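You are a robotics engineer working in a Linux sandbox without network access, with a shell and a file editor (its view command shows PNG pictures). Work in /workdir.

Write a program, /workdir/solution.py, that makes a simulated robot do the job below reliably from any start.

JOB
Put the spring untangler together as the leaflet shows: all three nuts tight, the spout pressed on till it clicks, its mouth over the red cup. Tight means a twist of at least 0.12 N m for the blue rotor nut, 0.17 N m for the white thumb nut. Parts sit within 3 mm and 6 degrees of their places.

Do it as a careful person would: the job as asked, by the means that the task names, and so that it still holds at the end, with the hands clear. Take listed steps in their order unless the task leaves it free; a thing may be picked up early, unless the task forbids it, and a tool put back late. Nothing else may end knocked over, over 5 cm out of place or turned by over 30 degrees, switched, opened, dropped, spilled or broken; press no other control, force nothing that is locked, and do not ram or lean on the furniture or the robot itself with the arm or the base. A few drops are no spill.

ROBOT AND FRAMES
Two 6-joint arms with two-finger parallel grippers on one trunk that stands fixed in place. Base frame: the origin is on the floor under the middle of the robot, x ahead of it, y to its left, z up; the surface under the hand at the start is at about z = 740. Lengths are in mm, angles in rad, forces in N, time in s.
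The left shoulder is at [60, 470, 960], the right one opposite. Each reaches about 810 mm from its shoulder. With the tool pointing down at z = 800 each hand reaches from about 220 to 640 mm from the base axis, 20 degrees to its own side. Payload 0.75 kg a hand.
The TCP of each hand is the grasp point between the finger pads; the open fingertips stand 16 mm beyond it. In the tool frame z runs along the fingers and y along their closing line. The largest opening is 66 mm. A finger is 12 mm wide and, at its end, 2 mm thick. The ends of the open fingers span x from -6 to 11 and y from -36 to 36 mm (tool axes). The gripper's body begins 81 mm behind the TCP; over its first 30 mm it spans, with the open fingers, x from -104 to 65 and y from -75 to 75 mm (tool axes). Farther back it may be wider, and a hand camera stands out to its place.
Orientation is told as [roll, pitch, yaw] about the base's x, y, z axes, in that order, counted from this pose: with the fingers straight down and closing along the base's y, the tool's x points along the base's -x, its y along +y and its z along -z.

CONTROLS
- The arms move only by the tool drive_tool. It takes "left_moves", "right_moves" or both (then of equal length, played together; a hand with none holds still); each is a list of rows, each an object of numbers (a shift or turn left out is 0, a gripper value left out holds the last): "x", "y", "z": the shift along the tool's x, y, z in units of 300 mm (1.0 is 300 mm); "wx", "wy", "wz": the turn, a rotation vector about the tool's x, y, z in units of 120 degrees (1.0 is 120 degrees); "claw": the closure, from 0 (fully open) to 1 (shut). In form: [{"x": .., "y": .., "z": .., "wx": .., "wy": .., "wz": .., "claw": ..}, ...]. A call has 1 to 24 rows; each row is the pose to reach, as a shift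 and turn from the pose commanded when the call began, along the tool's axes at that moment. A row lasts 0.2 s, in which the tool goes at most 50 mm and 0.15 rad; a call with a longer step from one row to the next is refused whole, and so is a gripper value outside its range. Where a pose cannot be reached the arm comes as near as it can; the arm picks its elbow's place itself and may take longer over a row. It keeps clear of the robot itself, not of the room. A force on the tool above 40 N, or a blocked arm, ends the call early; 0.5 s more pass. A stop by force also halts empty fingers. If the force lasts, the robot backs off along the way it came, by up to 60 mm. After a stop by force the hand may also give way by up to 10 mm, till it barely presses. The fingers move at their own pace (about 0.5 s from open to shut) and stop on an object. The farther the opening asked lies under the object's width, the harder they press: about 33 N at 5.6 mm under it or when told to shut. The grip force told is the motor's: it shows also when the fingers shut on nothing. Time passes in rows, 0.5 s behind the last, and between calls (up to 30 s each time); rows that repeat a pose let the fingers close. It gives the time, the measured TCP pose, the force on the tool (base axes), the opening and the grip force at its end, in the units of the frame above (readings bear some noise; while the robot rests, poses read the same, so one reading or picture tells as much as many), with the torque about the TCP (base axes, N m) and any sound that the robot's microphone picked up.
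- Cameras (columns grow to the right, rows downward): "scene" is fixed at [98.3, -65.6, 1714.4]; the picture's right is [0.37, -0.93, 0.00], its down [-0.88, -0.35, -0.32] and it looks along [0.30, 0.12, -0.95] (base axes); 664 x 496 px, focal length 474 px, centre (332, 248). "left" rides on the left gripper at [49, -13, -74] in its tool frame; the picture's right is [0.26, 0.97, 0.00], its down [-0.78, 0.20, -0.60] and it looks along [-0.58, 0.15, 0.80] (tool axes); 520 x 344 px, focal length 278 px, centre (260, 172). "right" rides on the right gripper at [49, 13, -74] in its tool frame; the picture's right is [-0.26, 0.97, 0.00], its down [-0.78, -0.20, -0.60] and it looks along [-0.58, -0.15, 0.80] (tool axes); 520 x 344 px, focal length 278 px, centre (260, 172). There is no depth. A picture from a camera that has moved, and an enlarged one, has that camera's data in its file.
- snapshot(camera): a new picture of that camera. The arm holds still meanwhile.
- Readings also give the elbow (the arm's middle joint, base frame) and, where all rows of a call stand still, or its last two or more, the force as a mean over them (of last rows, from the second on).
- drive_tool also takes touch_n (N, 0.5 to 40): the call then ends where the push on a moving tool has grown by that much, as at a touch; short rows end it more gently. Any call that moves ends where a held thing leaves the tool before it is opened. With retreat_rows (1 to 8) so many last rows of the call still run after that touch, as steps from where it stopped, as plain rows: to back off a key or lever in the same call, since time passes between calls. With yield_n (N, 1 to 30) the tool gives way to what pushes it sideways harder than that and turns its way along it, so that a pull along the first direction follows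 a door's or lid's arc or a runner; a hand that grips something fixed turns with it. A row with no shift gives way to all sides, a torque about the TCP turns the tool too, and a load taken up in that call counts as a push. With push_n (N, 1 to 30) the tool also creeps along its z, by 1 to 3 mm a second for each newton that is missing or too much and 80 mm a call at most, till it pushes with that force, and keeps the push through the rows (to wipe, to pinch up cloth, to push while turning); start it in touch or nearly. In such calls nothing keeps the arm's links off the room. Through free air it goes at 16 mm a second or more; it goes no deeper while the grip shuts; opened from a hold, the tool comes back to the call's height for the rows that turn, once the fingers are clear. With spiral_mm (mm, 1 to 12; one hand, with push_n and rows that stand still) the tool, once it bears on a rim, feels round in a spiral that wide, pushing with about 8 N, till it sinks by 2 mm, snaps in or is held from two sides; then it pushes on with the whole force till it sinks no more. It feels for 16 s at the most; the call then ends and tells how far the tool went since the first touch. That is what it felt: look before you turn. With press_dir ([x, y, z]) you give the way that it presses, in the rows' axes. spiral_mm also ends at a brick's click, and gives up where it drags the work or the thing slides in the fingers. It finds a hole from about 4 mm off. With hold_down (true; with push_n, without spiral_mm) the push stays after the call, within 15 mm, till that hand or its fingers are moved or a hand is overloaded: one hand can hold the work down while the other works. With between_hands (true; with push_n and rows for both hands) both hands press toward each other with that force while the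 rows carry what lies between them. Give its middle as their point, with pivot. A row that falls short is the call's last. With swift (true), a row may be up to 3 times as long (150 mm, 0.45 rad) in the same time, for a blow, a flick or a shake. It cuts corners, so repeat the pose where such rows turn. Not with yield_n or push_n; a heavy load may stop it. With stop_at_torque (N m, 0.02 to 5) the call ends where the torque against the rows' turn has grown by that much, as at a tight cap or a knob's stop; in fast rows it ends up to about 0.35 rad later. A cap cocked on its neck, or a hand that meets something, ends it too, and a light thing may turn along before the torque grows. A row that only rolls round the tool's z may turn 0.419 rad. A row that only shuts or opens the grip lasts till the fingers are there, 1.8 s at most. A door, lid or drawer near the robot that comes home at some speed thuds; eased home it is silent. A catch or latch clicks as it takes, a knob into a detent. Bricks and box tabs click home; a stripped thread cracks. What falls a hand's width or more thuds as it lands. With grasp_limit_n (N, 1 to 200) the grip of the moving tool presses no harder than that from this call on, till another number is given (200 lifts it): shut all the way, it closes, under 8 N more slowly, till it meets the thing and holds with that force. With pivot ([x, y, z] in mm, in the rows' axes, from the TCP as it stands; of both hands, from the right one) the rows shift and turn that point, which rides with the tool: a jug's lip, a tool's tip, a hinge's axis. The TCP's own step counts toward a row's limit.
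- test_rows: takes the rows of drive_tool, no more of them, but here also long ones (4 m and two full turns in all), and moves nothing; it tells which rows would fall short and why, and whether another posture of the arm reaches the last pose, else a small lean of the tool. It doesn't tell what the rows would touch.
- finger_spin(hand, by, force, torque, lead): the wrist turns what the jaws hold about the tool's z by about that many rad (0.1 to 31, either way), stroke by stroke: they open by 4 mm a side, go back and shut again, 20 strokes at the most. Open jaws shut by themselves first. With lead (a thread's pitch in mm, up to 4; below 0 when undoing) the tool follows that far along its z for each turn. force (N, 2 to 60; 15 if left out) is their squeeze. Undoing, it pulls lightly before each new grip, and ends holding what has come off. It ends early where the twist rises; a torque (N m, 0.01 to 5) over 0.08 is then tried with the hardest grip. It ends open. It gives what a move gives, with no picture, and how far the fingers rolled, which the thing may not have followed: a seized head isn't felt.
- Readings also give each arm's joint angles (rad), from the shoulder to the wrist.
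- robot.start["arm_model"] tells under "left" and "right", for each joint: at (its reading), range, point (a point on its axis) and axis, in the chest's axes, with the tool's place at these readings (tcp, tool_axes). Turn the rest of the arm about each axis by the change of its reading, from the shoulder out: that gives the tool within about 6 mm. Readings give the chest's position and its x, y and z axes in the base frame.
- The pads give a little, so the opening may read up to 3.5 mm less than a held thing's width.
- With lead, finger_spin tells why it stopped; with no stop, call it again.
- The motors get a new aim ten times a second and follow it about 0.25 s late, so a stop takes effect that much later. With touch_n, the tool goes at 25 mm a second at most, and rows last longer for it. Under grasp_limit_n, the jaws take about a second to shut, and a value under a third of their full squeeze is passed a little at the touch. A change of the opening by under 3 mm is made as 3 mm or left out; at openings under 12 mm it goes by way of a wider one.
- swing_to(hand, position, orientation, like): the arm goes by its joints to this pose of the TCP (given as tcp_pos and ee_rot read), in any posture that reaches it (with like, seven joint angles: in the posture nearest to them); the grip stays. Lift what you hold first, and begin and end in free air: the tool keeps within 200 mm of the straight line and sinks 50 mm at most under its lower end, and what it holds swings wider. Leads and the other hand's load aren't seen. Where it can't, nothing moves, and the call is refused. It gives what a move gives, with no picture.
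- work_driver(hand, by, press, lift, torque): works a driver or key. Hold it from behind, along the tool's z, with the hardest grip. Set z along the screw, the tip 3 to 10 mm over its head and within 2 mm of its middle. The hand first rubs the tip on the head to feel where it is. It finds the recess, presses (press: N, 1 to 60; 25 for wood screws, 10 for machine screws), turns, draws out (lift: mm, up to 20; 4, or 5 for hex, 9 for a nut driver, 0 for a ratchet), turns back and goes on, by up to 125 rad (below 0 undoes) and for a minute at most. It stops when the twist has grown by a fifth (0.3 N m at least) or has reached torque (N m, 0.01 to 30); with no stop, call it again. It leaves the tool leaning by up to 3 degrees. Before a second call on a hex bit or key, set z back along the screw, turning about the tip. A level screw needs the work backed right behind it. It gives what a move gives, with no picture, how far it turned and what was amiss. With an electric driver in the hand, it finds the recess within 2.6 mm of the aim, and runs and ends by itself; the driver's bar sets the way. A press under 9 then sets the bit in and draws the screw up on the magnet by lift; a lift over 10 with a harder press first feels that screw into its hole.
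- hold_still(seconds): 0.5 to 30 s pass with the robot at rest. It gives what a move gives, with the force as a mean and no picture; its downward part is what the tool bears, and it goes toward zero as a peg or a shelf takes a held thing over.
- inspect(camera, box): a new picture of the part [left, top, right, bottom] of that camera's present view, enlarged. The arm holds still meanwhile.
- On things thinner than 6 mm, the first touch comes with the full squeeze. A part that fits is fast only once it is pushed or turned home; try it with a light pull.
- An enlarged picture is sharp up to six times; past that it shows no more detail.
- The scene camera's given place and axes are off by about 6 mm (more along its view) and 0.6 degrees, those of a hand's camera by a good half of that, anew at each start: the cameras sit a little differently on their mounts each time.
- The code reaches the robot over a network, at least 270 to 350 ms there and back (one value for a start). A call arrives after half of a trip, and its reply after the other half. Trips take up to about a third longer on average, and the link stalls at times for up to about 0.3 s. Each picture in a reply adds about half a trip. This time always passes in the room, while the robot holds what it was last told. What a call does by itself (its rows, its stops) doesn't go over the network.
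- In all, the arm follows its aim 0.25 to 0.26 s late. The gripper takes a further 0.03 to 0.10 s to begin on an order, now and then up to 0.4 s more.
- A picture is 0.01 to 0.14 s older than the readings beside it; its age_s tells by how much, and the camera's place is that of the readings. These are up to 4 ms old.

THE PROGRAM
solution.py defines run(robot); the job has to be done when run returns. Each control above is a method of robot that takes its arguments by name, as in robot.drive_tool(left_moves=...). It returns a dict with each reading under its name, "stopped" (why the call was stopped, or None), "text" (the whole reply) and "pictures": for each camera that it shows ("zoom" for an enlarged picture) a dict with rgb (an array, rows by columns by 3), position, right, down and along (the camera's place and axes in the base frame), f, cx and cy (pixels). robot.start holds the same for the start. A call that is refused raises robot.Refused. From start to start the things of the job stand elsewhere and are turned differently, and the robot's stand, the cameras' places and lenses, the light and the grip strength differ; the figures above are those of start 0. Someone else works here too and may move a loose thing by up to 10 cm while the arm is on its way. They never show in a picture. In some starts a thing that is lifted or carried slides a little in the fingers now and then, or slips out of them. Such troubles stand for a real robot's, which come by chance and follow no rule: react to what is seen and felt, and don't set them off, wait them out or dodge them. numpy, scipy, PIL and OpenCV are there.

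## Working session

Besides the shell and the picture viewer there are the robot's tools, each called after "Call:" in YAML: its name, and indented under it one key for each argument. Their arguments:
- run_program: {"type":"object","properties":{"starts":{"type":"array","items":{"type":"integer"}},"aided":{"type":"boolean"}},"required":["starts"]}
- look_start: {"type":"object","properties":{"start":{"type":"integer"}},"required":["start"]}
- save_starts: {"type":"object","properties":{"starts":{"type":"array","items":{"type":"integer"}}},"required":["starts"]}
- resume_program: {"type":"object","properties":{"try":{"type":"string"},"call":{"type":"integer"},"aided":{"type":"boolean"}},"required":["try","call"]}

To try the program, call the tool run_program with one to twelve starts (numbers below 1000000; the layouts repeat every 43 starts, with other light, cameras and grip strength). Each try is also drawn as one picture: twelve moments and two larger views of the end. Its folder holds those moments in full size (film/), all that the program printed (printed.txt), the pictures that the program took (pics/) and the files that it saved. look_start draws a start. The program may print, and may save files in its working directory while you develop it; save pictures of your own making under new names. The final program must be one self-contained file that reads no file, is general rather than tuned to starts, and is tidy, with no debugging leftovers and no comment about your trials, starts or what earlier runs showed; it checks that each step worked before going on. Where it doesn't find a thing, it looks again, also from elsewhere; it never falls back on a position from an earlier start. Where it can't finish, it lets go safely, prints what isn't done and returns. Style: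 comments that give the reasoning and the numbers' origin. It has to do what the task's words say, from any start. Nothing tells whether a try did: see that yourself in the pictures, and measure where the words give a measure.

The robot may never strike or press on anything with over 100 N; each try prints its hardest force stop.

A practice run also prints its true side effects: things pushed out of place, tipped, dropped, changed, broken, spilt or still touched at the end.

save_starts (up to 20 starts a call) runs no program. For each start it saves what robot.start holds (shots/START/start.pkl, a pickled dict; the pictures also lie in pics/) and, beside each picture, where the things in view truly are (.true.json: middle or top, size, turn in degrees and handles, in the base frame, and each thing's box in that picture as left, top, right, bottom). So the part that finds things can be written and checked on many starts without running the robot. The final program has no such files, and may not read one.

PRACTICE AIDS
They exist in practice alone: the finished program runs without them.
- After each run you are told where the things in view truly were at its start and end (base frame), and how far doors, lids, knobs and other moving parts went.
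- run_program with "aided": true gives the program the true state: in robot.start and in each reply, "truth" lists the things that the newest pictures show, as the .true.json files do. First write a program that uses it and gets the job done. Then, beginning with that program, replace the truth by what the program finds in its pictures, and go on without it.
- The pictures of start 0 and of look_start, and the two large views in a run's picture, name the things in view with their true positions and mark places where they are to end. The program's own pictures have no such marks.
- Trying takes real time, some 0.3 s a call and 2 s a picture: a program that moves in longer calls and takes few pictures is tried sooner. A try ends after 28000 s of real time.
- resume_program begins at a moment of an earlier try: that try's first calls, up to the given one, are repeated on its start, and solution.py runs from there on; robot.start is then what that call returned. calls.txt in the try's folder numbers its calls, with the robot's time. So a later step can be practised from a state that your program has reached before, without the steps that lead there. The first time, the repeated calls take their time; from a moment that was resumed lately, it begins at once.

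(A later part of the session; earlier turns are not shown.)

```bash
cd /workdir; ls; ls src dev; cat build.sh; wc -l src/*.py; diff -r src /tmp/src_050 && echo same
```

```text
__pycache__
build.sh
dev
pics
runs
shots
solution.py
src
start0
trace.txt
dev:
all.sh
an1.py
an2.py
an3.py
an4.py
an5.py
an6.py
base0.py
cal1.pkl
cal1.py
cal2.py
cal3.pkl
cal3.py
cal4.py
casts.py
casts2.py
cfg.py
debug.py
ed.py
err1.pkl
err4.pkl
err8.pkl
exp1.py
exp2.py
exp3.py
exp4.py
exp5.py
exp6.py
fake.py
fing0.py
fing1.py
fit0.py
full.py
geo1.pkl
geo1.py
geo2.pkl
geo2.py
geo3.py
lag.py
lag1.py
lay
lg.sh
lib.py
load10.py
old_70_job.py
replay.py
resurvey.py
roof.py
rs.sh
sh.py
sim.py
st.py
swivel.py
t1.py
t2.py
t3.py
t4.py
t5.py
tr.sh
why.py

src:
10_geom.py
20_shapes.py
25_parts.py
30_vision.py
40_arm.py
50_room.py
60_bench.py
65_hands.py
70_fitting.py
80_job.py
#!/bin/bash
# build.sh [exp file]  -> solution.py (with debug hooks when an experiment is given)
cd /workdir
if [ -n "$1" ]; then cat src/*.py dev/debug.py "$@" > solution.py; else cat src/*.py | grep -v '#DEV$' > solution.py; fi
python3 -m py_compile solution.py && wc -l solution.py
   176 src/10_geom.py
   378 src/20_shapes.py
   173 src/25_parts.py
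   346 src/30_vision.py
   310 src/40_arm.py
   192 src/50_room.py
   414 src/60_bench.py
   376 src/65_hands.py
   435 src/70_fitting.py
   163 src/80_job.py
  2963 total
same
```

```bash
cd /workdir; cat src/65_hands.py src/80_job.py
```

```text
# -------------------------------------------------------------------------- handling the parts

HOVER = 55.0                                          # how far before a grip the hand looks
ASIDE = 45.0                                          # from there to a second viewpoint


class Grip:
    """A hold, turned about the part's axis, for one arm: G is the tool in the part's frame."""

    def __init__(self, cost, arm, hold, G):
        self.cost, self.arm, self.hold, self.G = cost, arm, hold, G


@lru_cache(maxsize=None)
def usable_holds(name, snug=False):
    """The holds at which the open gripper clears the part itself, also on the way in."""
    room = Room(skin(name))
    return [hold for hold in (map(Hold.snug, HOLDS[name]) if snug else HOLDS[name])
            if all(room.clearance(backed(hold.G, d), gripper(hold.opening)) > 1.5
                   for d in (0, 12, 30))]


def onward_holds(name, T, was_over):
    """The holds that get a part that lies at T nearer to upright. The tool leans by 52 degrees at
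    most, so a part that was upside down is first laid on its side, then turned round from above."""
    holds = usable_holds(name)
    if name == "spout":
        return [hold for hold in holds if not hold.fits]
    if was_over and T[2, 2] > -0.5:
        return [hold for hold in holds if hold.G[2, 2] < 0.1]
    rest = flat(0, 0) @ RESTS[name][int(T[2, 2] < -0.5)]
    return [hold for hold in holds
            if any(tool[2, 2] < -0.6 and above_table(tool, gripper(hold.opening)) > 1.2
                   for tool in (rest @ S @ hold.G for S in ROUND[::12]))]


def attitudes(part, takers):
    """In which a part may be set down, the best first: none more fallen over than it is now.
    Failing all else, and with no taker in mind, it is let go just as it hangs in the hand."""
    rests = [rest for rest in RESTS[part.name]
             if part.name == "spout" or rest[2, 2] > part.T[2, 2] - 0.5]
    return rests + [laid(part.name, part.T)] * (not takers)


def lies_on(upper, lower):
    """Whether one loose part reaches over another."""
    above, below = (apply(part.T, skin(part.name)) for part in (upper, lower))
    over = cKDTree(below[:, :2]).query(above[:, :2])[0] < 1.5
    under = cKDTree(above[:, :2]).query(below[:, :2])[0] < 1.5
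    return over.sum() > 40 and above[over, 2].mean() > below[under, 2].mean() + 3


class Hands(Bench):
    """Picking things up, setting them down and passing them from hand to hand."""

    def each_grip(self, part, T, room, holds=None, turns=None, lift=45.0, arms=None):
        """The best way for each arm and hold to have the part at T."""
        holds = usable_holds(part.name) if holds is None else holds
        for arm, hold in product(arms or self.arms.values(), holds):
            tools = [(*strain(arm, T @ S @ hold.G), T @ S @ hold.G) for S in turns or part.same
                     if (T @ S @ hold.G)[2, 2] < -0.5]
            best, cloud = (np.inf, None), gripper(hold.opening)
            for cost, q, tool in sorted(tools, key=lambda t: t[0]):
                if cost >= best[0]:
                    break
                ways = [backed(tool, HOVER), raised(tool, lift)]
                cost = max(cost, *(strain(arm, way)[0] for way in ways))
                if cost >= best[0] or above_table(tool, cloud) < 1.2:
                    continue
                clear = min(room.clearance(tool, cloud), room.clearance(tool, forearm(arm.hand, q)))
                for way in [backed(tool, 20), raised(tool, 20), *ways]:
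                    clear = min(clear, room.clearance(way, cloud)) if clear > hold.margin else clear
                if clear > hold.margin:
                    best = min(best, (cost + (7 / clear) ** 2, tool), key=lambda t: t[0])
            if best[1] is not None:
                yield Grip(best[0] + hold.cost, arm, hold, inv(T) @ best[1])

    def grips(self, *what, **how):
        return sorted(self.each_grip(*what, **how), key=lambda grip: grip.cost)

    def graspable(self, part, room):
        return any(self.each_grip(part, part.T, room))

    def carried(self, part, grip, T, room, turns, lift):
        """The best of T's turns for a part that is held with this grip; None if none will do."""
        grips = self.grips(part, T, room, [grip.hold.slid(grip.G)], turns, lift, [grip.arm])
        return T @ grips[0].G @ inv(grip.G) if grips else None

    def grip_of(self, arm):
        part, H = arm.holding
        return Grip(0.0, arm, part.hold, inv(H))

    # Picking up and setting down.

    def reach_for(self, part, grip):
        """Puts the open fingers round a thing, looking at it twice on the way."""
        arm, hold = grip.arm, grip.hold
        wide = self.room().clearance(backed(part.T @ grip.G, HOVER), gripper(WIDEST)) > 6
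        opening = WIDEST if wide else hold.opening
        arm.open_to(min(opening, max(arm.opening, hold.opening)), grasp_limit_n=200)
        self.travel(arm, backed(part.T @ grip.G, HOVER))
        if abs(arm.opening - opening) > 2:
            arm.open_to(opening)
        if self.holder(part):
            self.size_up(arm, part)
        else:
            self.clutter.carve(self.rig.snapshot(arm.hand))
            self.look_at(arm, part, 4.0)
        if min(self.room([part]).clearance(part.T @ grip.G, gripper(hold.opening)) - 1.0,
               above_table(part.T @ grip.G, gripper(hold.opening))) < 0:
            raise Trouble(f"there is no room for the fingers at the {part.name}")
        arm.open_to(hold.opening)
        if norm(gap(arm.tool(), backed(part.T @ grip.G, HOVER))[:3]) > 25:
            self.travel(arm, backed(part.T @ grip.G, HOVER))
        self.slide(arm, backed(part.T @ grip.G, 22))
        arm.home_in(backed(part.T @ grip.G, 22), across=1.5, height=4, degrees=1.5)
        self.look_at(arm, part, 1.0)
        if norm(gap(arm.tool(), backed(part.T @ grip.G, 22))[:3]) > 20:
            raise Trouble(f"the hand has lost its way to the {part.name}")
        self.slide(arm, backed(part.T @ grip.G, 2), speed=5.0)
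        arm.home_in(part.T @ grip.G, (0, 0, 10), across=0.9 if "nut" in part.name else 1.2,
                    height=1.2, degrees=1.2)

    def close(self, arm, part, hold):
        arm.open_to(0, grasp_limit_n=GRIP_LIMIT.get(part.name, 200))
        # The pads give, so the opening reads up to 3.5 mm less than the width.
        if not max(0.3, hold.width - 5) < arm.opening < hold.width + 3:
            arm.open_to(hold.opening, grasp_limit_n=200)
            self.back_off(arm)
            raise Trouble(f"the fingers didn't close on the {part.name} as they should")

    def pick_up(self, part, grip):
        """From the table or out of the other hand."""
        arm, giver = grip.arm, self.holder(part)
        self.reach_for(part, grip)
        self.close(arm, part, grip.hold)
        H = inv(arm.tool()) @ part.T
        H[1, 3] -= apply(H @ grip.G, (0, 0, 10))[1]                    # closing has centred it
        if giver:
            self.let_go(giver)
        arm.holding, part.hold, part.astray = (part, H), grip.hold, False
        part.came_from = None if giver else part.T
        if giver:
            self.back_off(giver)
            self.measure_held(arm, giver.hand)        # its own camera sees it from one end only
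        else:
            self.lift(arm, 40)
        self.measure_held(arm)

    def is_fast(self, arm):
        """Pulls straight up, a little harder each time. A loose part weighs next to nothing, so it
        follows while only the joints' friction of about 5 N shows; 20 N would lift the base."""
        start = arm.tool()
        for aim in [arm.pushing(force * UP) for force in np.arange(2, 20, 2.5)]:
            self.checked(arm, arm.ease_to(aim))
            log("  pull", arm.force, (arm.tool() - start)[:3, 3])  #DEV
            if arm.force[2] < -11:
                break
            if (arm.tool() - start)[2, 3] > 6:
                return False
        arm.relax()
        return True

    def lift(self, arm, height):
        """Lifts what is held, or lets go of it if it is fast on the untangler."""
        (part, H), start = arm.holding, arm.tool()
        if perched(part.name, start @ H) and self.is_fast(arm):
            self.let_go(arm)
            part.fitted = norm((part.T - self.base.T @ part.place)[:2, 3]) < 20
            part.tight = part.fitted and part.name == "spout"
            self.back_off(arm)
            raise Trouble(f"the {part.name} is fast where it is")
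        self.slide(arm, raised(start, 14), speed=5.0)
        self.slide(arm, raised(start, height), speed=8.0)

    def let_go(self, arm):
        part, H = arm.holding
        part.T, arm.holding = arm.tool() @ H, None
        arm.relax()                                   # else the hand would drop as it opens
        arm.open_to(part.hold.opening, grasp_limit_n=200)

    def back_off(self, arm):
        self.slide(arm, backed(arm.tool(), 20), speed=5.0)
        if arm.joints(backed(arm.tool(), HOVER - 20)) is not None:
            self.slide(arm, backed(arm.tool(), HOVER - 20))

    def set_down(self, arm, T):
        part = arm.holding[0]
        self.shunned.append(apply(T, skin(part.name)))                # unless the hand gets there
        self.travel(arm, raised(T, 30) @ inv(arm.holding[1]))
        self.shunned.pop()
        self.measure_held(arm)
        self.slide(arm, raised(T, 5) @ inv(arm.holding[1]), speed=6.0)
        arm.home_in(raised(T, 4) @ inv(arm.holding[1]), across=3, height=3, degrees=1.5, tries=8)
        self.lower(arm, T @ inv(arm.holding[1]))
        self.let_go(arm)
        part.T = levelled(part.name, part.T)
        self.back_off(arm)
        self.look_at(arm, part, 3.0)

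    # Moving parts about on the table.

    def spots(self, part, arm, takers, rest):
        """Free places for a part in this attitude, the best first: its pose there, and the turns
        that fit in."""
        space = self.clutter.space(np.vstack([
            self.room([part]).points, self.later_room(part).points, *self.shunned,
            *(apply(B, skin("base")) for B in self.course)]))
        xy = self.clutter.xy[::2, ::2].reshape(-1, 2)
        far, stretch = (np.min([np.linalg.norm(xy - SHOULDER[a.hand][:2], axis=1) for a in arms], 0)
                        for arms in (takers or [arm], [arm]))
        remote = (((far - 520).clip(0) / 35) ** 2 + ((stretch - 520).clip(0) / 70) ** 2
                  + ((260 - xy[:, 0]).clip(0) / 20) ** 2
                  + np.linalg.norm(xy - part.T[:2, 3], axis=1) / 500)
        spins = part.same[::2] if abs(rest[2, 2]) < 0.99 else ROUND[:1]
        foot = np.unique((apply(rest, skin(part.name)) / 9).round() * (9, 9, 0), axis=0)
        spare = np.array([space[self.clutter.cells(xy[:, None] + apply(S, foot)[:, :2])].min(1)
                          for S in ROUND]).T
        most, chosen, spots = spare.max(1), [], []
        for k in np.argsort(np.where(most < 7, np.inf, remote + (24 / most.clip(1)) ** 2)):
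            if most[k] < 7 or len(chosen) == 28:
                break
            if all(norm(xy[k] - at) >= 25 for at in chosen):
                chosen.append(xy[k])
                turns = [[inv(rest) @ S @ rest @ spin for spin in spins]
                         for S, mm in zip(ROUND, spare[k]) if mm >= max(min(most[k] - 6, 16), 7)]
                # A fallen part can be righted from one end only, so each turn counts as a place.
                spots += [(flat(*xy[k]) @ rest, some)
                          for some in (turns[::2] if len(spins) > 1 else [sum(turns, [])])]
        return spots

    def spot(self, part, grip, takers, spots, direct):
        """The first of these places to which this grip can take a part, and where one of the
        takers (if any are named) can go on with it: if `direct`, with a hold that can fit it."""
        room, later = self.room([part]), self.later_room(part)
        # Not every hold that can pick a part up can also put it in its place.
        fitting = [hold for hold in usable_holds(part.name) if hold.fits]
        fitting = [g.hold for g in self.each_grip(part, self.site() @ part.place, later, fitting,
                                                  part.turns, part.hover, takers)] or fitting
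        for T, turns in spots:
            T = self.carried(part, grip, T, room, turns, 30)
            if T is None:
                continue
            # Either hand may right a fallen part.
            arms = takers if T[2, 2] > 0.9 or part.name == "spout" else None
            holds = fitting if direct else usable_holds(part.name)
            if T[2, 2] <= 0.99:
                holds = onward_holds(part.name, T, part.T[2, 2] < -0.9)
            if ((not takers or any(self.each_grip(part, T, later, holds, arms=arms)))
                    and not self.hems_in(part, T)):
                return T
        return None

    def hems_in(self, part, T):
        """Whether a part set down at T would keep the hands from a neighbour."""
        there = [smeared(apply(T, skin(part.name)), 6)]
        return any(not self.graspable(p, self.later_room(p, [part], there))
                   and self.graspable(p, self.later_room(p, [part]))
                   for p in self.loose() if p is not part and norm((p.T - T)[:2, 3]) < 150)

    def shift(self, part, takers, direct=True):
        """Moves a loose part to a free spot where a taker can get at it; tells whether there was
        a way."""
        self.uncover(part)
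        room, snug = self.room([part]), usable_holds(part.name, snug=True)
        grips = self.grips(part, part.T, room) or self.grips(part, part.T, room, snug)
        for rest in attitudes(part, takers):
            spots, tried = {}, []
            for grip in grips:
                # The lean decides how far out the part can be set down, so each lean gets its turn.
                tried.append((grip.arm, round(grip.G[2, 2], 1)))
                if tried.count(tried[-1]) > 3:
                    continue
                if grip.arm not in spots:
                    spots[grip.arm] = self.spots(part, grip.arm, takers, rest)
                if self.spot(part, grip, takers, spots[grip.arm], direct) is not None:
                    log(f"  moving the {part.name} with the {grip.arm.hand} hand")
                    self.pick_up(part, grip)
                    self.put_away(grip.arm, takers)
                    return True
        return False

    def put_away(self, arm, takers):
        (part, H), grip = arm.holding, self.grip_of(arm)
        part.T = arm.tool() @ H
        for wanted, direct in ((takers, True), (takers, False), ([], False)):
            for rest in attitudes(part, wanted):
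                T = self.spot(part, grip, wanted, self.spots(part, arm, wanted, rest), direct)
                if T is not None:
                    return self.set_down(arm, T)
        if part.came_from is None:
            raise Trouble(f"there is nowhere to set the {part.name} down")
        self.set_down(arm, part.came_from)

    def free_hands(self, but=None):
        for arm in self.arms.values():
            if arm.holding and arm.holding[0] is not but:
                self.put_away(arm, self.takers(arm.holding[0]))

    def takers(self, part):
        """The arm that is to take a part from the table."""
        at = apply(self.site(), part.place[:3, 3])
        arm = min(self.arms.values(), key=lambda arm: norm((at - SHOULDER[arm.hand])[:2]))
        return [self.other(arm) if part.name == "spout" else arm]

    def clear_away(self, part):
        return self.shift(part, self.takers(part)) or self.shift(part, [])

    def uncover(self, part):
        for other in self.loose():
            if other is not part and lies_on(other, part) and not self.clear_away(other):
                raise Trouble(f"the {other.name} can't be taken off the {part.name}")

    def make_room(self, part):
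        """Moves the neighbours that keep the hands from a part; tells whether there were any."""
        if self.graspable(part, self.room([part])):
            return False
        near = sorted(self.loose(), key=lambda p: norm((p.T - part.T)[:3, 3]))[1:4]
        return any(self.graspable(part, self.room([part, *group]))
                   and all(map(self.clear_away, group))
                   for count in (1, 2) for group in combinations(near, count))

    def free_and_move(self, part):
        return self.clear_away(part) or self.make_room(part) and self.clear_away(part)

    # From hand to hand.

    def meeting(self, given, placings):
        """The other hand's best grip on a part that is held with `given`, and the part's pose in
        the air for that; None if the two hands would be in each other's way."""
        giver, best = given.arm, (np.inf, None, None)
        points = gripper(given.hold.opening)[:, :3]
        there = Room(*(apply(backed(given.G, d), points) for d in (0, 25)))
        for grip in placings:
            clear = min(there.clearance(backed(grip.G, d), gripper(grip.hold.opening))
                        for d in (0, 25, HOVER))
            if grip.arm is giver or clear < 4:
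                continue
            # The hands lean toward each other alike, each from its own side.
            down = unit(given.G[:3, 2] + grip.G[:3, 2])
            across = unit(given.G[:3, 2] - grip.G[:3, 2]) * MIRROR[giver.hand]
            R = np.array([np.cross(down, across), across, -down])
            stations = [(g.arm, backed(g.G, d)) for g in (given, grip) for d in (0, HOVER)]
            stations.append((grip.arm, pose(ASIDE * given.G[:3, 2]) @ backed(grip.G, HOVER)))
            for _ in range(60):
                T = pose(self.rng.uniform((280, -70, 1000), (420, 70, 1070)),
                         turn(self.rng.normal(size=3) * (0.15, 0.3, 0.5)) @ R)
                cost = (grip.cost + (10 / clear) ** 2
                        + np.mean([strain(arm, T @ G)[0] for arm, G in stations]))
                if cost < best[0]:
                    best = cost, grip, T
        return best

    def size_up(self, arm, part):
        """Finds a part that the other hand holds out. With both hands leaning, the arms disagree
        by up to 15 mm, and one view tells little of distance; so a second is taken from aside."""
        cov = spinless(part, seen_from(pose(middle_of(part.name, part.T)), part.T, 7, 2.5))
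        picture, found = self.close_view(arm.hand, part, part.T, cov, 25)
        if picture is not None:
            self.slide(arm, pose(ASIDE * self.other(arm).tool()[:3, 2]) @ arm.tool())
            found = self.close_view(arm.hand, part, found.T, cov, 25, [picture])[1]
        if not convincing(part.name, found):
            raise Trouble(f"the {part.name} doesn't show in the other hand")
        part.T = found.T

    def hand_over(self, part, giver, placings):
        _, grip, T = self.meeting(self.grip_of(giver), placings)
        if grip is None:
            return self.put_away(giver, self.takers(part))
        log(f"  passing the {part.name} to the {grip.arm.hand} hand")
        self.travel(giver, T @ inv(giver.holding[1]))
        self.measure_held(giver)
        part.T = giver.tool() @ giver.holding[1]
        self.pick_up(part, grip)


# ------------------------------------------------------------------------------------- the job

class Job(Fitter):
    """The leaflet's steps, and what is done when one goes wrong."""

    def steps(self):
        rotor, blue, drum, lid, white, twin, cup, spout, funnel = self.parts
        # One white nut alone would tip the lid, so the first waits just over its seat.
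        return [("calibrate the cameras on the base", self.calibrate),
                ("find the parts", self.survey),
                ("draw the base into reach", self.draw_base_near),
                ("put the rotor on", lambda: self.add(rotor)),
                ("screw the blue nut tight", lambda: self.add_nut(blue)),
                ("put the drum on", lambda: self.add(drum)),
                ("put the lid on", lambda: self.add(lid)),
                ("run the first white nut down", lambda: self.add_nut(white, 0.6)),
                ("screw the second white nut tight", lambda: self.add_nut(twin)),
                ("screw the first white nut tight", lambda: self.add_nut(white)),
                ("put the cup in its dish", lambda: self.add(cup)),
                ("press the spout on", lambda: self.add(spout)),
                ("put the funnel in its socket", lambda: self.add(funnel)),
                ("look the work over", self.look_over)]

    def seek(self, parts):
        """Returns the parts that don't show. A nut is small enough to hide under the spout."""
        missing, spout = self.search(parts), self.parts[-2]
        if (any("nut" in part.name for part in missing) and spout in self.loose()
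                and spout.came_from is None):
            self.shunned.append(smeared(apply(spout.T, skin("spout")), 25))
            moved = self.free_and_move(spout)
            self.shunned.pop()
            if moved:
                return self.search(missing)
        return missing

    def survey(self):
        for part in self.seek([p for p in (self.board, *self.parts) if p.T is None
                               and not self.holder(p)]):
            log(f"  the {part.name} doesn't show yet")

    def add(self, part):
        """Fits a part, unless that is done, and sees that it sits right."""
        arm = self.takers(part)[0]
        self.free_hands(but=part)
        if not part.fitted:
            self.choose(part)
            if not self.placings(part):
                self.draw_base_near()
            arm = self.fetch(part)
            self.put_on(part, arm)
            if part.name == "spout":
                self.press_home(part, arm)
            part.fitted, part.height = True, THREAD * (part.name in TWIST)
            self.let_go(arm)
            self.back_off(arm)
        self.confirm(part, arm)

    def add_nut(self, part, stop_short=0.0):
        if not part.fitted:
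            self.add(part)
        self.free_hands()
        self.screw(part, stop_short)

    def choose(self, part):
        """Makes sure that the part's whereabouts are known; of two alike, it gets the handier."""
        if self.holder(part):
            return
        shoulder = SHOULDER[self.takers(part)[0].hand]
        alike = [p for p in self.loose() if p.name == part.name]
        if alike:
            nearest = min(alike, key=lambda p: norm(p.T[:3, 3] - shoulder))
            part.T, nearest.T = nearest.T, part.T
        elif self.seek([part]):
            raise Trouble(f"the {part.name} is nowhere to be seen")

    def look_over(self):
        """The parts that a later step might have brushed against."""
        for part in self.parts[-3:]:
            self.add(part)

    def withdraw(self, arm):
        """Gets a hand out of whatever it is in or on."""
        room, cloud = self.room(extra=[self.outline(self.other(arm))]), self.load(arm)
        if min(room.clearance(arm.tool(), cloud), above_table(arm.tool(), cloud)) > 15:
            return
        arm.relax()
        if arm.holding:
            self.lift(arm, 32)
        else:
            arm.open_to(arm.opening + 8, grasp_limit_n=200)
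            self.back_off(arm)

    def recover(self, afresh):
        """Frees the hands, with `afresh` also of what they hold, and takes stock."""
        self.course = []
        for arm in sorted(self.arms.values(), key=lambda arm: bool(arm.holding)):
            self.withdraw(arm)
            if arm.holding and afresh:
                self.put_away(arm, self.takers(arm.holding[0]))
            if not arm.holding:
                self.park(arm)
        if self.calibrated:
            self.review()

    def review(self):
        """Something has moved, so other things may have, too."""
        lost = [p for p in self.parts if not p.fitted and not self.holder(p) and p.T is None]
        due = next((p for p in self.parts if not p.fitted), None)
        known = [self.base, *self.loose()]
        if due in lost and due.astray:
            self.search_on_top(due)
            lost = [p for p in lost if p.T is None]
        for arm in self.arms.values():
            self.park(arm)
        unseen = [p for p in known if not convincing(
            p.name, self.close_view("scene", p, p.T, resting(p, p.T, 1.0), 12)[1])]
        for part in unseen:                           # it may only be hidden from the scene camera
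            arm = self.watcher(part.T[:3, 3])
            if part is self.base:
                self.find_base(arm)
            else:
                self.look_from_above(arm, middle_of(part.name, part.T))
                lost += [part] * (not self.update(arm, part, 3.0))
        self.search(lost)

    def persist(self, step):
        for attempt in range(8):
            try:
                if attempt:
                    self.recover(afresh=attempt % 2 == 0)
                step()
                return True
            except Trouble as trouble:
                log(f"  {trouble}")
        return False

    def leave(self):
        """Sets down what is still held and takes the hands away."""
        def unload(arm):
            if arm.holding:
                self.put_away(arm, [])
        for arm in sorted(self.arms.values(), key=lambda arm: bool(arm.holding)):
            for move in (self.withdraw, unload, self.park):
                try:
                    move(arm)
                except Trouble as trouble:
                    log(f"  {trouble}")


def run(robot):
    job = Job(robot)
    steps = job.steps()
    while steps:
        log(steps[0][0])
        if not job.persist(steps[0][1]):
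            break
        steps.pop(0)
    job.leave()
    for doubt in sorted(job.doubts):
        log("In doubt:", doubt)
    log("Not done: " + "; ".join(title for title, _ in steps) if steps else "All steps are done.")
```

```bash
cd /workdir; cat src/70_fitting.py
```

```text
# ----------------------------------------------------------------------------- fitting the parts

# Farthest from a shoulder, along the table, that the upright tool works over the rods' tips.
UPRIGHT_REACH = 552.0
# The task asks for 0.12 and 0.17 N m; the rest is margin for what the wrist's reading is off.
TWIST = {"blue nut": 0.22, "white nut": 0.27}
# A nut slides down its rod to this height over its seat; there the thread, of 1 mm pitch, takes it.
THREAD, PITCH = 5.8, 1.0
# A nut is spun by its upper half, since the hand sinks a little with the strokes.
SPIN_HEIGHT = 2.5
# How far over its seat a part is brought before it is turned or pressed home.
STAND_OFF = {"blue nut": THREAD, "white nut": THREAD, "spout": 4.0}
# Where a part is tried, round the place that the pictures give for it.
PECKS = [np.zeros(3)] * 4 + [rz(2.4 * k) @ (0.7 + 0.1 * k, 0, 0) for k in range(8)]
RIM = np.vstack([np.linspace((*a, 0), (*b, 0), 20) for a, b in zip(PLATE, np.roll(PLATE, 1, 0))])


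def overreach(B):
    """How far the places that need an upright tool lie beyond the nearer arm's reach."""
    places = apply(B, [(0, ROD_Y, 0), (0, -ROD_Y, 0), (SPIGOT_X, 0, 0), (0, 0, 0)])[:, :2]
    far = np.min([np.linalg.norm(places - at[:2], axis=1) for at in SHOULDER.values()], axis=0)
    return far.max() - UPRIGHT_REACH


def drawn(B, x, shift, swerve=0.0):
    """The base after its point (x, 0) has been drawn by a short shift. It swivels like a trailer:
    its friction centres on the plate's middle and resists turning as if it acted 100 mm from
    there, or about twice as far where the pads' friction on the wide dish adds to it."""
    lever = (x - PLATE[:, 0].mean()) * B[:3, 0]
    yaw = yaw_of(B) + swerve + np.cross(lever, shift)[2] / (lever @ lever + (100 + x) ** 2)
    return flat(*(apply(B, (x, 0, 0)) + shift)[:2], yaw, B[2, 3]) @ pose((-x, 0, 0))


def too_near(distances, passing, final):
    """Whether the plate's rim (a row for each pose) comes nearer than this, and than it is now."""
    now, *later = distances.min(1)
    return min(later) < min(passing, now - 1) or later[-1] < min(final, now - 1)


class Fitter(Hands):
    """The things that are done to the base."""

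    # Drawing the base into reach.

    def walled_in(self):
        """The loose parts that only the base keeps the hands from. With each come the ways to
        take it that would be open otherwise, as lists of (tool's pose, points) that need room."""
        there, gone = self.room(self.loose()), self.room([self.base, *self.loose()])
        walled = {}
        for part in self.loose():
            holds = usable_holds(part.name) + usable_holds(part.name, snug=True)
            if any(self.each_grip(part, part.T, there, holds)):
                continue
            grips = [g for S in part.same for g in self.each_grip(part, part.T, gone, holds, [S])]
            for grip in sorted(grips, key=lambda grip: grip.cost)[:30]:
                tool, cloud = part.T @ grip.G, gripper(grip.hold.opening)
                walled.setdefault(part, []).append(
                    [(tool, forearm(grip.arm.hand, grip.arm.joints(tool))),
                     *((T, cloud) for T in (tool, backed(tool, HOVER), raised(tool, 45)))])
        return walled

    def plan_drag(self, stuck):
        """The grip and the course that bring the base into reach and off the parts that it walls
        in. They disturb the fewest parts, and none that is `stuck`. No grip if none would help.

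        The arms are ten times softer across their reach than along it, so the base is drawn
        roughly toward the shoulder.
        """
        B, loose = self.base.T, [p for p in self.loose() if p not in stuck]
        walled, near = self.walled_in().values(), overreach(B) < 0
        if near and not walled:
            return None, [], []
        fixed = self.clutter.space(self.room([self.base, *loose]).points)
        others = [(p, cKDTree(apply(p.T, skin(p.name))[:, :2])) for p in loose]
        fitted = [apply(B @ A, shape.skin()) for shape, A in self.body(self.base)[1:]]
        grips, plans = self.grips(self.base, B, self.room([self.base], fitted), lift=0), []
        for arm, x in {(grip.arm, grip.hold.contact[0]): 0 for grip in grips}:
            inward = unit((SHOULDER[arm.hand] - apply(B, (x, 0, 0))) * (1, 1, 0))
            for aside, length in product(range(-45, 46, 5), range(20, 300, 10)):
                course, count = [B], length // 35 + 1
                for _ in range(count):
                    course.append(drawn(course[-1], x, rz(aside * DEG) @ inward * length / count))
                rims, over = np.array([apply(A, RIM) for A in course]), overreach(course[-1])
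                if (not (-150 if walled else -50) < over < max(-10, overreach(B) - 30)
                        or too_near(fixed[self.clutter.cells(rims)], 14, 14)):
                    continue
                blockers = [p for p, tree in others
                            if too_near(tree.query(rims[..., :2])[0], 10, 18)]
                # A course that gets it only part of the way is a last resort.
                cost = (len(blockers) + length / 120 + max(over / 50, -1) + (aside / 35) ** 2
                        + (aside / 32) ** 6 + abs(yaw_of(inv(B) @ course[-1]))
                        + (over >= -10) * (8 + over / 10))
                plans.append((cost, arm, x, course, blockers))
        itself, best = Room(apply(B, skin("base")), *fitted), (np.inf, None, [], [])
        for cost, arm, x, course, blockers in sorted(plans, key=lambda plan: plan[0]):
            if cost >= best[0]:
                break
            # The base ends up to 10 mm from where it is meant to.
            left = sum(not any(all(itself.clearance(B @ inv(course[-1]) @ T, cloud) > 12
                                   for T, cloud in way) for way in ways) for ways in walled)
            cost += 6 * left
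            if cost >= best[0] or near and left == len(walled):
                continue
            room, way = self.room([self.base, *blockers]), unit(apply(course[-1] - B, (x, 0, 0)))
            for grip in [g for g in grips if g.arm is arm and g.hold.contact[0] == x]:
                # A pull across the pads is held by their shape, one along them by friction only.
                total = cost + 1.2 * (1 - (way @ (B @ grip.G)[:3, 1]) ** 2)
                if total + 0.3 * grip.cost >= best[0]:
                    continue
                tools = [(pose(apply(A - B, (x, 0, 0))) @ B @ grip.G, A) for A in course[1:]]
                tools.append((backed(tools[-1][0], HOVER), course[-1]))
                worst, cloud = max(strain(arm, T)[0] for T, _ in tools), gripper(grip.hold.opening)
                total += 0.3 * max(worst, grip.cost)
                if total < best[0] and all(
                        room.clearance(T, cloud) > 6 and itself.clearance(B @ inv(A) @ T, cloud) > 3
                        for T, A in tools):
                    best = total, grip, course, blockers
        if best[1] is None and not near:
            raise Trouble("there is no way to draw the base into reach")
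        return best[1:]

    def drag(self, grip):
        """The base weighs more than a hand may lift, but it slides with about 12 N. It is drawn
        along its course a little at a time, for as long as it follows and its way is clear."""
        arm, x, course = grip.arm, grip.hold.contact[0], self.course
        self.reach_for(self.base, grip)
        self.close(arm, self.base, grip.hold)
        space = self.clutter.space(self.room([self.base]).points)
        start, pin, trim = arm.tool(), apply(self.base.T, (x, 0, 0)), np.zeros(3)
        pull = 11 * unit(apply(course[-1] - course[0], (x, 0, 0))) + 3 * UP
        for goal in course[1:]:
            B, target = self.base.T, apply(goal, (x, 0, 0))
            # With each step it swivels by up to 5 degrees more or less than foreseen.
            ahead = [drawn(B, x, t * (target - apply(B, (x, 0, 0))), t * swerve * DEG)
                     for swerve, t in product((-5, 5), (0.5, 1))]
            rims = np.array([apply(A, RIM) for A in (B, *ahead)])
            q = arm.joints(pose((target - pin + trim) * (1, 1, 0)) @ start, arm.q)
            blocked = goal is not course[1] and too_near(space[self.clutter.cells(rims)], 3, 3)
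            if q is None or blocked:
                break
            lead = arm.pushing(pull, q - arm.q) - arm.q + sag(arm.q)
            stopped = arm.ease_to(q - sag(q) + lead)["stopped"]
            held = pin + (arm.tool() - start)[:3, 3]
            trim = np.clip(trim + 0.7 * (target - held), -12, 12)      # the soft arm gives way
            self.base.T = drawn(B, x, held - apply(B, (x, 0, 0)))
            seen = not stopped and self.look_at_base(arm, 4.0)
            log("  drawn", (inv(goal) @ self.base.T)[:2, 3], yaw_of(inv(goal) @ self.base.T) / DEG, held - apply(self.base.T, (x, 0, 0)), arm.force, seen)  #DEV
            if not seen or norm((held - apply(self.base.T, (x, 0, 0)))[:2]) > 6:
                break
        arm.relax()
        arm.open_to(grip.hold.opening)
        self.back_off(arm)
        self.find_base(arm)

    def hemmed_in(self):
        """The loose parts that no hand could get at once the untangler stands beside them."""
        return [p for p in self.loose() if not self.graspable(p, self.later_room(p, self.parts))]

    def draw_base_near(self):
        self.free_hands()
        stuck = []
        for _ in range(14):
            grip, self.course, blockers = self.plan_drag(stuck)
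            for part in blockers:
                if not self.free_and_move(part):
                    stuck.append(part)
                    break
            else:
                for part in self.hemmed_in():
                    self.free_and_move(part)
                if grip is None:
                    return
                log(f"  drawing the base by {(self.site() - self.base.T)[:2, 3].round()} mm with "
                    f"the {grip.arm.hand} hand")
                self.drag(grip)
                stuck = []
        raise Trouble("the base doesn't come into reach")

    # Putting a part on.

    def placings(self, part):
        """The grips with which a part can be put in its place."""
        holds = [hold for hold in usable_holds(part.name) if hold.fits]
        grips = self.grips(part, self.base.T @ part.place, self.room([part]), holds, part.turns,
                           part.hover)
        # The camera looks to one side of its fingers. It should see the part, and the base past it.
        T = raised(self.base.T @ part.place, part.hover)
        for grip in grips:
            lens = copy(self.rig.lenses[grip.arm.hand])
            lens.pose = T @ grip.G @ grip.arm.mount()
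            grip.cost += 2 * (middle_of(part.name, inv(grip.G))[1] * MIRROR[grip.arm.hand] > 10)
            grip.cost += 2 * (len(Sight(lens, self.body(self.base), self.base.T,
                                        [(part.shape, T)]).points) < 110)
        return grips

    def bring_nearer(self, part):
        """One move toward getting a part to its taker; tells whether there was any."""
        takers, before = self.takers(part), self.base.T
        # Little of the table is in the reach of both arms, but a leaning hand gets farther.
        if (self.shift(part, takers) or self.make_room(part)
                or self.shift(part, takers, direct=False) or self.shift(part, [])):
            return True
        if part in self.walled_in():
            self.draw_base_near()
        return self.base.T is not before

    def fetch(self, part):
        """Gets the part into a hand that can fit it; returns that arm."""
        for _ in range(7):
            placings, arm = self.placings(part), self.holder(part)
            costs = {(grip.arm, grip.hold): grip.cost for grip in placings}
            if not placings:
                raise Trouble(f"no hand can get to the place of the {part.name}")
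            if arm and (arm, part.hold) in costs:
                return arm
            if arm:
                self.hand_over(part, arm, placings)
                continue
            self.uncover(part)
            grips = self.grips(part, part.T, self.room([part]))
            ways = [(grip.cost + costs.get((grip.arm, grip.hold), np.inf), grip) for grip in grips]
            # The spout lies on its side, so it has to change hands to be held from above.
            if part.name == "spout":
                ways += [(grip.cost + self.meeting(grip, placings)[0], grip) for grip in grips[:30]]
            cost, grip = min(ways, key=lambda way: way[0], default=(np.inf, None))
            if cost < np.inf:
                self.pick_up(part, grip)
            elif not self.bring_nearer(part):
                self.doubt_place(part)
                raise Trouble(f"no hand can get at the {part.name}")
        if not self.holder(part):
            self.doubt_place(part)
        raise Trouble(f"the {part.name} doesn't get to a hand that can fit it")

    def put_on(self, part, arm):
        """Brings the held part over its place and lowers it there.

        The hand strays by up to 1.5 mm on its way down, more than the holes allow. So where the
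        part comes to rest too high, it is lifted a little and tried again, later also round about.
        """
        T = self.carried(part, self.grip_of(arm), self.base.T @ part.place, self.room(), part.turns,
                         part.hover)
        if T is None:
            self.put_away(arm, self.takers(part))
            raise Trouble(f"the {part.name} lay badly in the fingers")
        part.place, depth = inv(self.base.T) @ T, STAND_OFF.get(part.name, 0.0)

        def tool(height, aside=np.zeros(3)):
            return pose(aside + height * UP) @ self.base.T @ part.place @ inv(arm.holding[1])

        def off():
            return gap(self.base.T @ part.place, arm.tool() @ arm.holding[1])
        self.travel(arm, tool(part.hover))
        if not self.look_at_base(arm, 1.0):
            self.find_base(arm)
            self.travel(arm, tool(part.hover))
        self.measure_held(arm)
        rest, inside, self.rig.clicked = part.entry, 0, False
        # Low over the base, the edges that show through the drum would be taken for its own.
        opaque = part.name != "drum"
        for k, aside in enumerate(PECKS):
            if k and k % 3 == 0 and not opaque:
                self.slide(arm, tool(part.hover), speed=6.0)
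                self.measure_held(arm)
            self.slide(arm, tool(rest + 6), speed=6.0)
            if k % 3 == 0:
                if opaque:
                    self.measure_held(arm)
                self.look_at_base(arm, 1.0)
            arm.home_in(tool(rest + 2.5, aside), arm.holding[1][:3, 3], across=0.5, height=1.5,
                        degrees=1.2, tries=10)
            if arm.dip(off()[2] - max(rest - 3, depth + 1)):
                self.lower(arm, tool(depth))
                if opaque:
                    self.measure_held(arm)            # it may have given way in the fingers
            straight = norm(off()[:2]) < 3.5 and norm(off()[3:5]) < 6 * DEG
            rest = min(off()[2], part.entry + 2) if straight else part.entry
            log("  peck", k, off() / ([1] * 3 + [DEG] * 3))  #DEV
            # Heights are measured to about 2 mm, so one that keeps coming up gets more leeway.
            if self.rig.clicked or straight and rest < depth + 2.2 + min(inside, 2):
                return
            inside += rest < part.entry - 4
        raise Trouble(f"the {part.name} doesn't go on")

    def press_home(self, part, arm):
        """Presses straight down, harder and harder, until it clicks. All aims are reckoned from
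        the first posture, so that the wrist resists being bent aside."""
        for aim in [arm.pushing(-force * UP) for force in range(8, 54, 4)]:
            before = arm.force[2]
            if self.rig.clicked or arm.ease_to(aim)["stopped"]:
                break
            log("  press", arm.force, gap(self.base.T @ part.place, arm.tool() @ arm.holding[1]))  #DEV
            if arm.force[2] < before - 15:            # at its limit, the robot has dropped the aim
                arm.forget_aim()
                break
        arm.relax()
        # A click may go unheard, but only a part that has clicked withstands a pull.
        if not self.rig.clicked and not self.is_fast(arm):
            raise Trouble(f"the {part.name} hasn't clicked")
        part.tight = True

    def seat(self, part, arm, shift=1.5, degrees=2.5):
        """How a fitted part sits, as a six-vector from its place; None if it doesn't show."""
        place = self.base.T @ part.place
        cov = spinless(part, spread([shift, shift, 3.0], degrees))
        found = self.close_view(arm.hand, part, raised(place, max(part.height, 0)), cov, 12)[1]
        log("  seat", part.name, found.edges, found.paint, found.count, gap(place, found.T) / ([1] * 3 + [DEG] * 3))  #DEV
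        return gap(place, found.T) if found.count >= 20 and found.edges > 0.42 else None

    def confirm(self, part, arm):
        """Sees that a part sits within the task's 3 mm and 6 degrees. One view can mislead, so
        it takes three against it before the part counts as loose again."""
        seats = []
        for k in range(3):
            if k:
                self.look_from_above(arm, apply(self.base.T, part.place[:3, 3]))
            self.check_base(arm, 1.0)
            seat = self.seat(part, arm)
            if seat is not None:
                if norm(seat[:3] - max(part.height, 0) * UP) < 2.6 and norm(seat[3:]) < 5 * DEG:
                    return
                seats.append(seat)
        if part.tight:                                # pulling at it would only lift the base
            if seats:
                self.doubts.add(f"the {part.name} is fast, but looks off its place")
            return
        part.fitted, part.astray = False, True
        part.T = self.base.T @ part.place @ nudge(np.median(seats, axis=0)) if seats else None
        if seats or not self.search([part]):
            raise Trouble(f"the {part.name} doesn't sit right")
        part.fitted = True
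        self.doubts.add(f"the {part.name} was felt to go on, but doesn't show")

    # Nuts.

    def spinning(self, part):
        """The tool's pose for turning a nut on its rod."""
        return raised(self.base.T @ part.place, max(part.height, 0) + SPIN_HEIGHT) @ part.hold.G

    def take_nut(self, part):
        """Puts the open fingers round a nut that is on its rod; returns the arm."""
        holds = [hold for hold in HOLDS[part.name] if hold.fits]
        grips = self.grips(part, self.base.T @ part.place, self.room([part]), holds)
        if not grips:
            raise Trouble(f"no hand can get to the {part.name}")
        arm, part.hold = grips[0].arm, grips[0].hold.slid(grips[0].G)
        arm.open_to(part.hold.opening, grasp_limit_n=200)
        self.travel(arm, backed(self.spinning(part), HOVER - 12))
        if not self.look_at_base(arm, 2.0):
            self.find_base(arm)
            self.travel(arm, backed(self.spinning(part), HOVER - 12))
        # Counted turns tell its height better than a picture, unless it hasn't followed them.
        seat = self.seat(part, arm, shift=0.5, degrees=0.3)
        if seat is not None and abs(seat[2] - part.height) > 3:
            part.height = float(np.clip(seat[2], 0, THREAD))
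        self.slide(arm, backed(self.spinning(part), 18))
        arm.home_in(backed(self.spinning(part), 18), across=2, height=4, degrees=1.5)
        self.slide(arm, self.spinning(part), speed=5.0)
        arm.relax()
        return arm

    def centre_on(self, part, arm):
        """Sets the wrist's axis on the rod's, as it drifts a little with every stroke."""
        R, before = arm.tool()[:3, :3], arm.aim
        lag = np.clip(arm.q - arm.aim - sag(arm.q), -STICKING, STICKING)
        arm.home_in(pose(self.spinning(part)[:3, 3], turn(np.cross(R[:, 2], -UP)) @ R), (0, 0, 10),
                    across=1.0, height=1.8, degrees=1.5, tries=8)
        if arm.aim is not before:                     # the next stroke will shake the joints loose
            arm.ease_to(arm.q - sag(arm.q) - lag)

    def stroke(self, part, arm):
        """The wrist's angles between which the fingers, opened round a nut, keep clear."""
        points = self.room([part]).points
        room = Room(points[points[:, 2] > arm.tool()[2, 3] - FINGER_TIP + 6])
        angles = np.arange(-2.8, 2.81, 0.1)
        cloud = gripper(part.hold.width + 6)
        clear = np.array([room.clearance(arm.tool(np.r_[arm.q[:5], a]), cloud) for a in angles])
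        runs, _ = ndimage.label(clear > min(8.0, clear.max() - 1))
        run = runs[np.argmin(np.where(runs > 0, abs(angles - arm.q[5]), np.inf))]
        # After three quarters of a turn each new grip centres the hand across the last one.
        return angles[runs == run][:48][[0, -1]][::MIRROR[arm.hand]]

    def tighten(self, part, arm, last):
        """Turns on slowly with the hardest grip. Tells whether the twist has stopped the wrist
        twice running before it got to `last`."""
        way, stops = MIRROR[arm.hand], 0
        arm.open_to(0, grasp_limit_n=200)
        while stops < 2 and way * (last - arm.q[5]) > 0.15:
            arm.roll_to(arm.q[5])                     # the stop counts from the twist at the start
            before = arm.q[5]
            reply = arm.roll_to(before + way * min(way * (last - before), 0.8), step=0.035,
                                stop_at_torque=TWIST[part.name])
            stops = stops + 1 if "torque" in (reply["stopped"] or "") else 0
            log("  tighten", round(abs(arm.q[5] - before), 2), stops, arm.opening)  #DEV
            if reply["stopped"] and not stops:
                raise Trouble(f"the {arm.hand} arm was stopped: {reply['stopped']}")
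        return stops == 2

    def screw(self, part, stop_short=0.0):
        """Turns a nut down, stroke by stroke, until it is tight or `stop_short` over its seat."""
        if part.tight or stop_short and part.height < stop_short + 0.1:
            return
        arm = self.take_nut(part)
        self.centre_on(part, arm)
        first, last = self.stroke(part, arm)
        way, opening, seated = MIRROR[arm.hand], part.hold.width + 6, False
        log("  stroke", arm.hand, first, last)  #DEV
        while not part.tight and (not stop_short or part.height > stop_short + 0.1):
            if part.height < -4:
                raise Trouble(f"the {part.name} turns without getting tight")
            # The closed fingers follow the nut; if they end up off its place, the base has crept.
            crept = norm((arm.tool() - self.spinning(part))[:2, 3]) > 1.2
            self.checked(arm, arm.roll_to(first, opening))
            if crept:
                self.look_at_base(arm, 1.0)
            self.centre_on(part, arm)
            if not stop_short and (seated or part.height < 0.3):
                part.tight = self.tighten(part, arm, last)
            else:
                # A light grip slips at about 0.2 N m, so a late stop does the thread no harm.
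                angle = min(abs(last - first), (part.height - stop_short) * 2 * PI / PITCH)
                reply = arm.roll_to(first + way * angle, 0, 0.4 if part.height > 1.3 else 0.2,
                                    grasp_limit_n=15, stop_at_torque=0.1)
                seated = bool(reply["stopped"]) and part.height < 2.5
            part.height -= PITCH * max(abs(arm.q[5] - first), 0.6) / (2 * PI)
            log("  turned", round(part.height, 2), seated, crept, arm.opening, (arm.tool() - self.spinning(part))[:3, 3])  #DEV
            if abs(arm.opening - part.hold.width) > 3.5:
                raise Trouble(f"the fingers have lost the {part.name}")
        arm.open_to(opening, grasp_limit_n=200)
        self.back_off(arm)
        if part.tight:
            part.height = 0.0
            self.confirm(part, arm)
```

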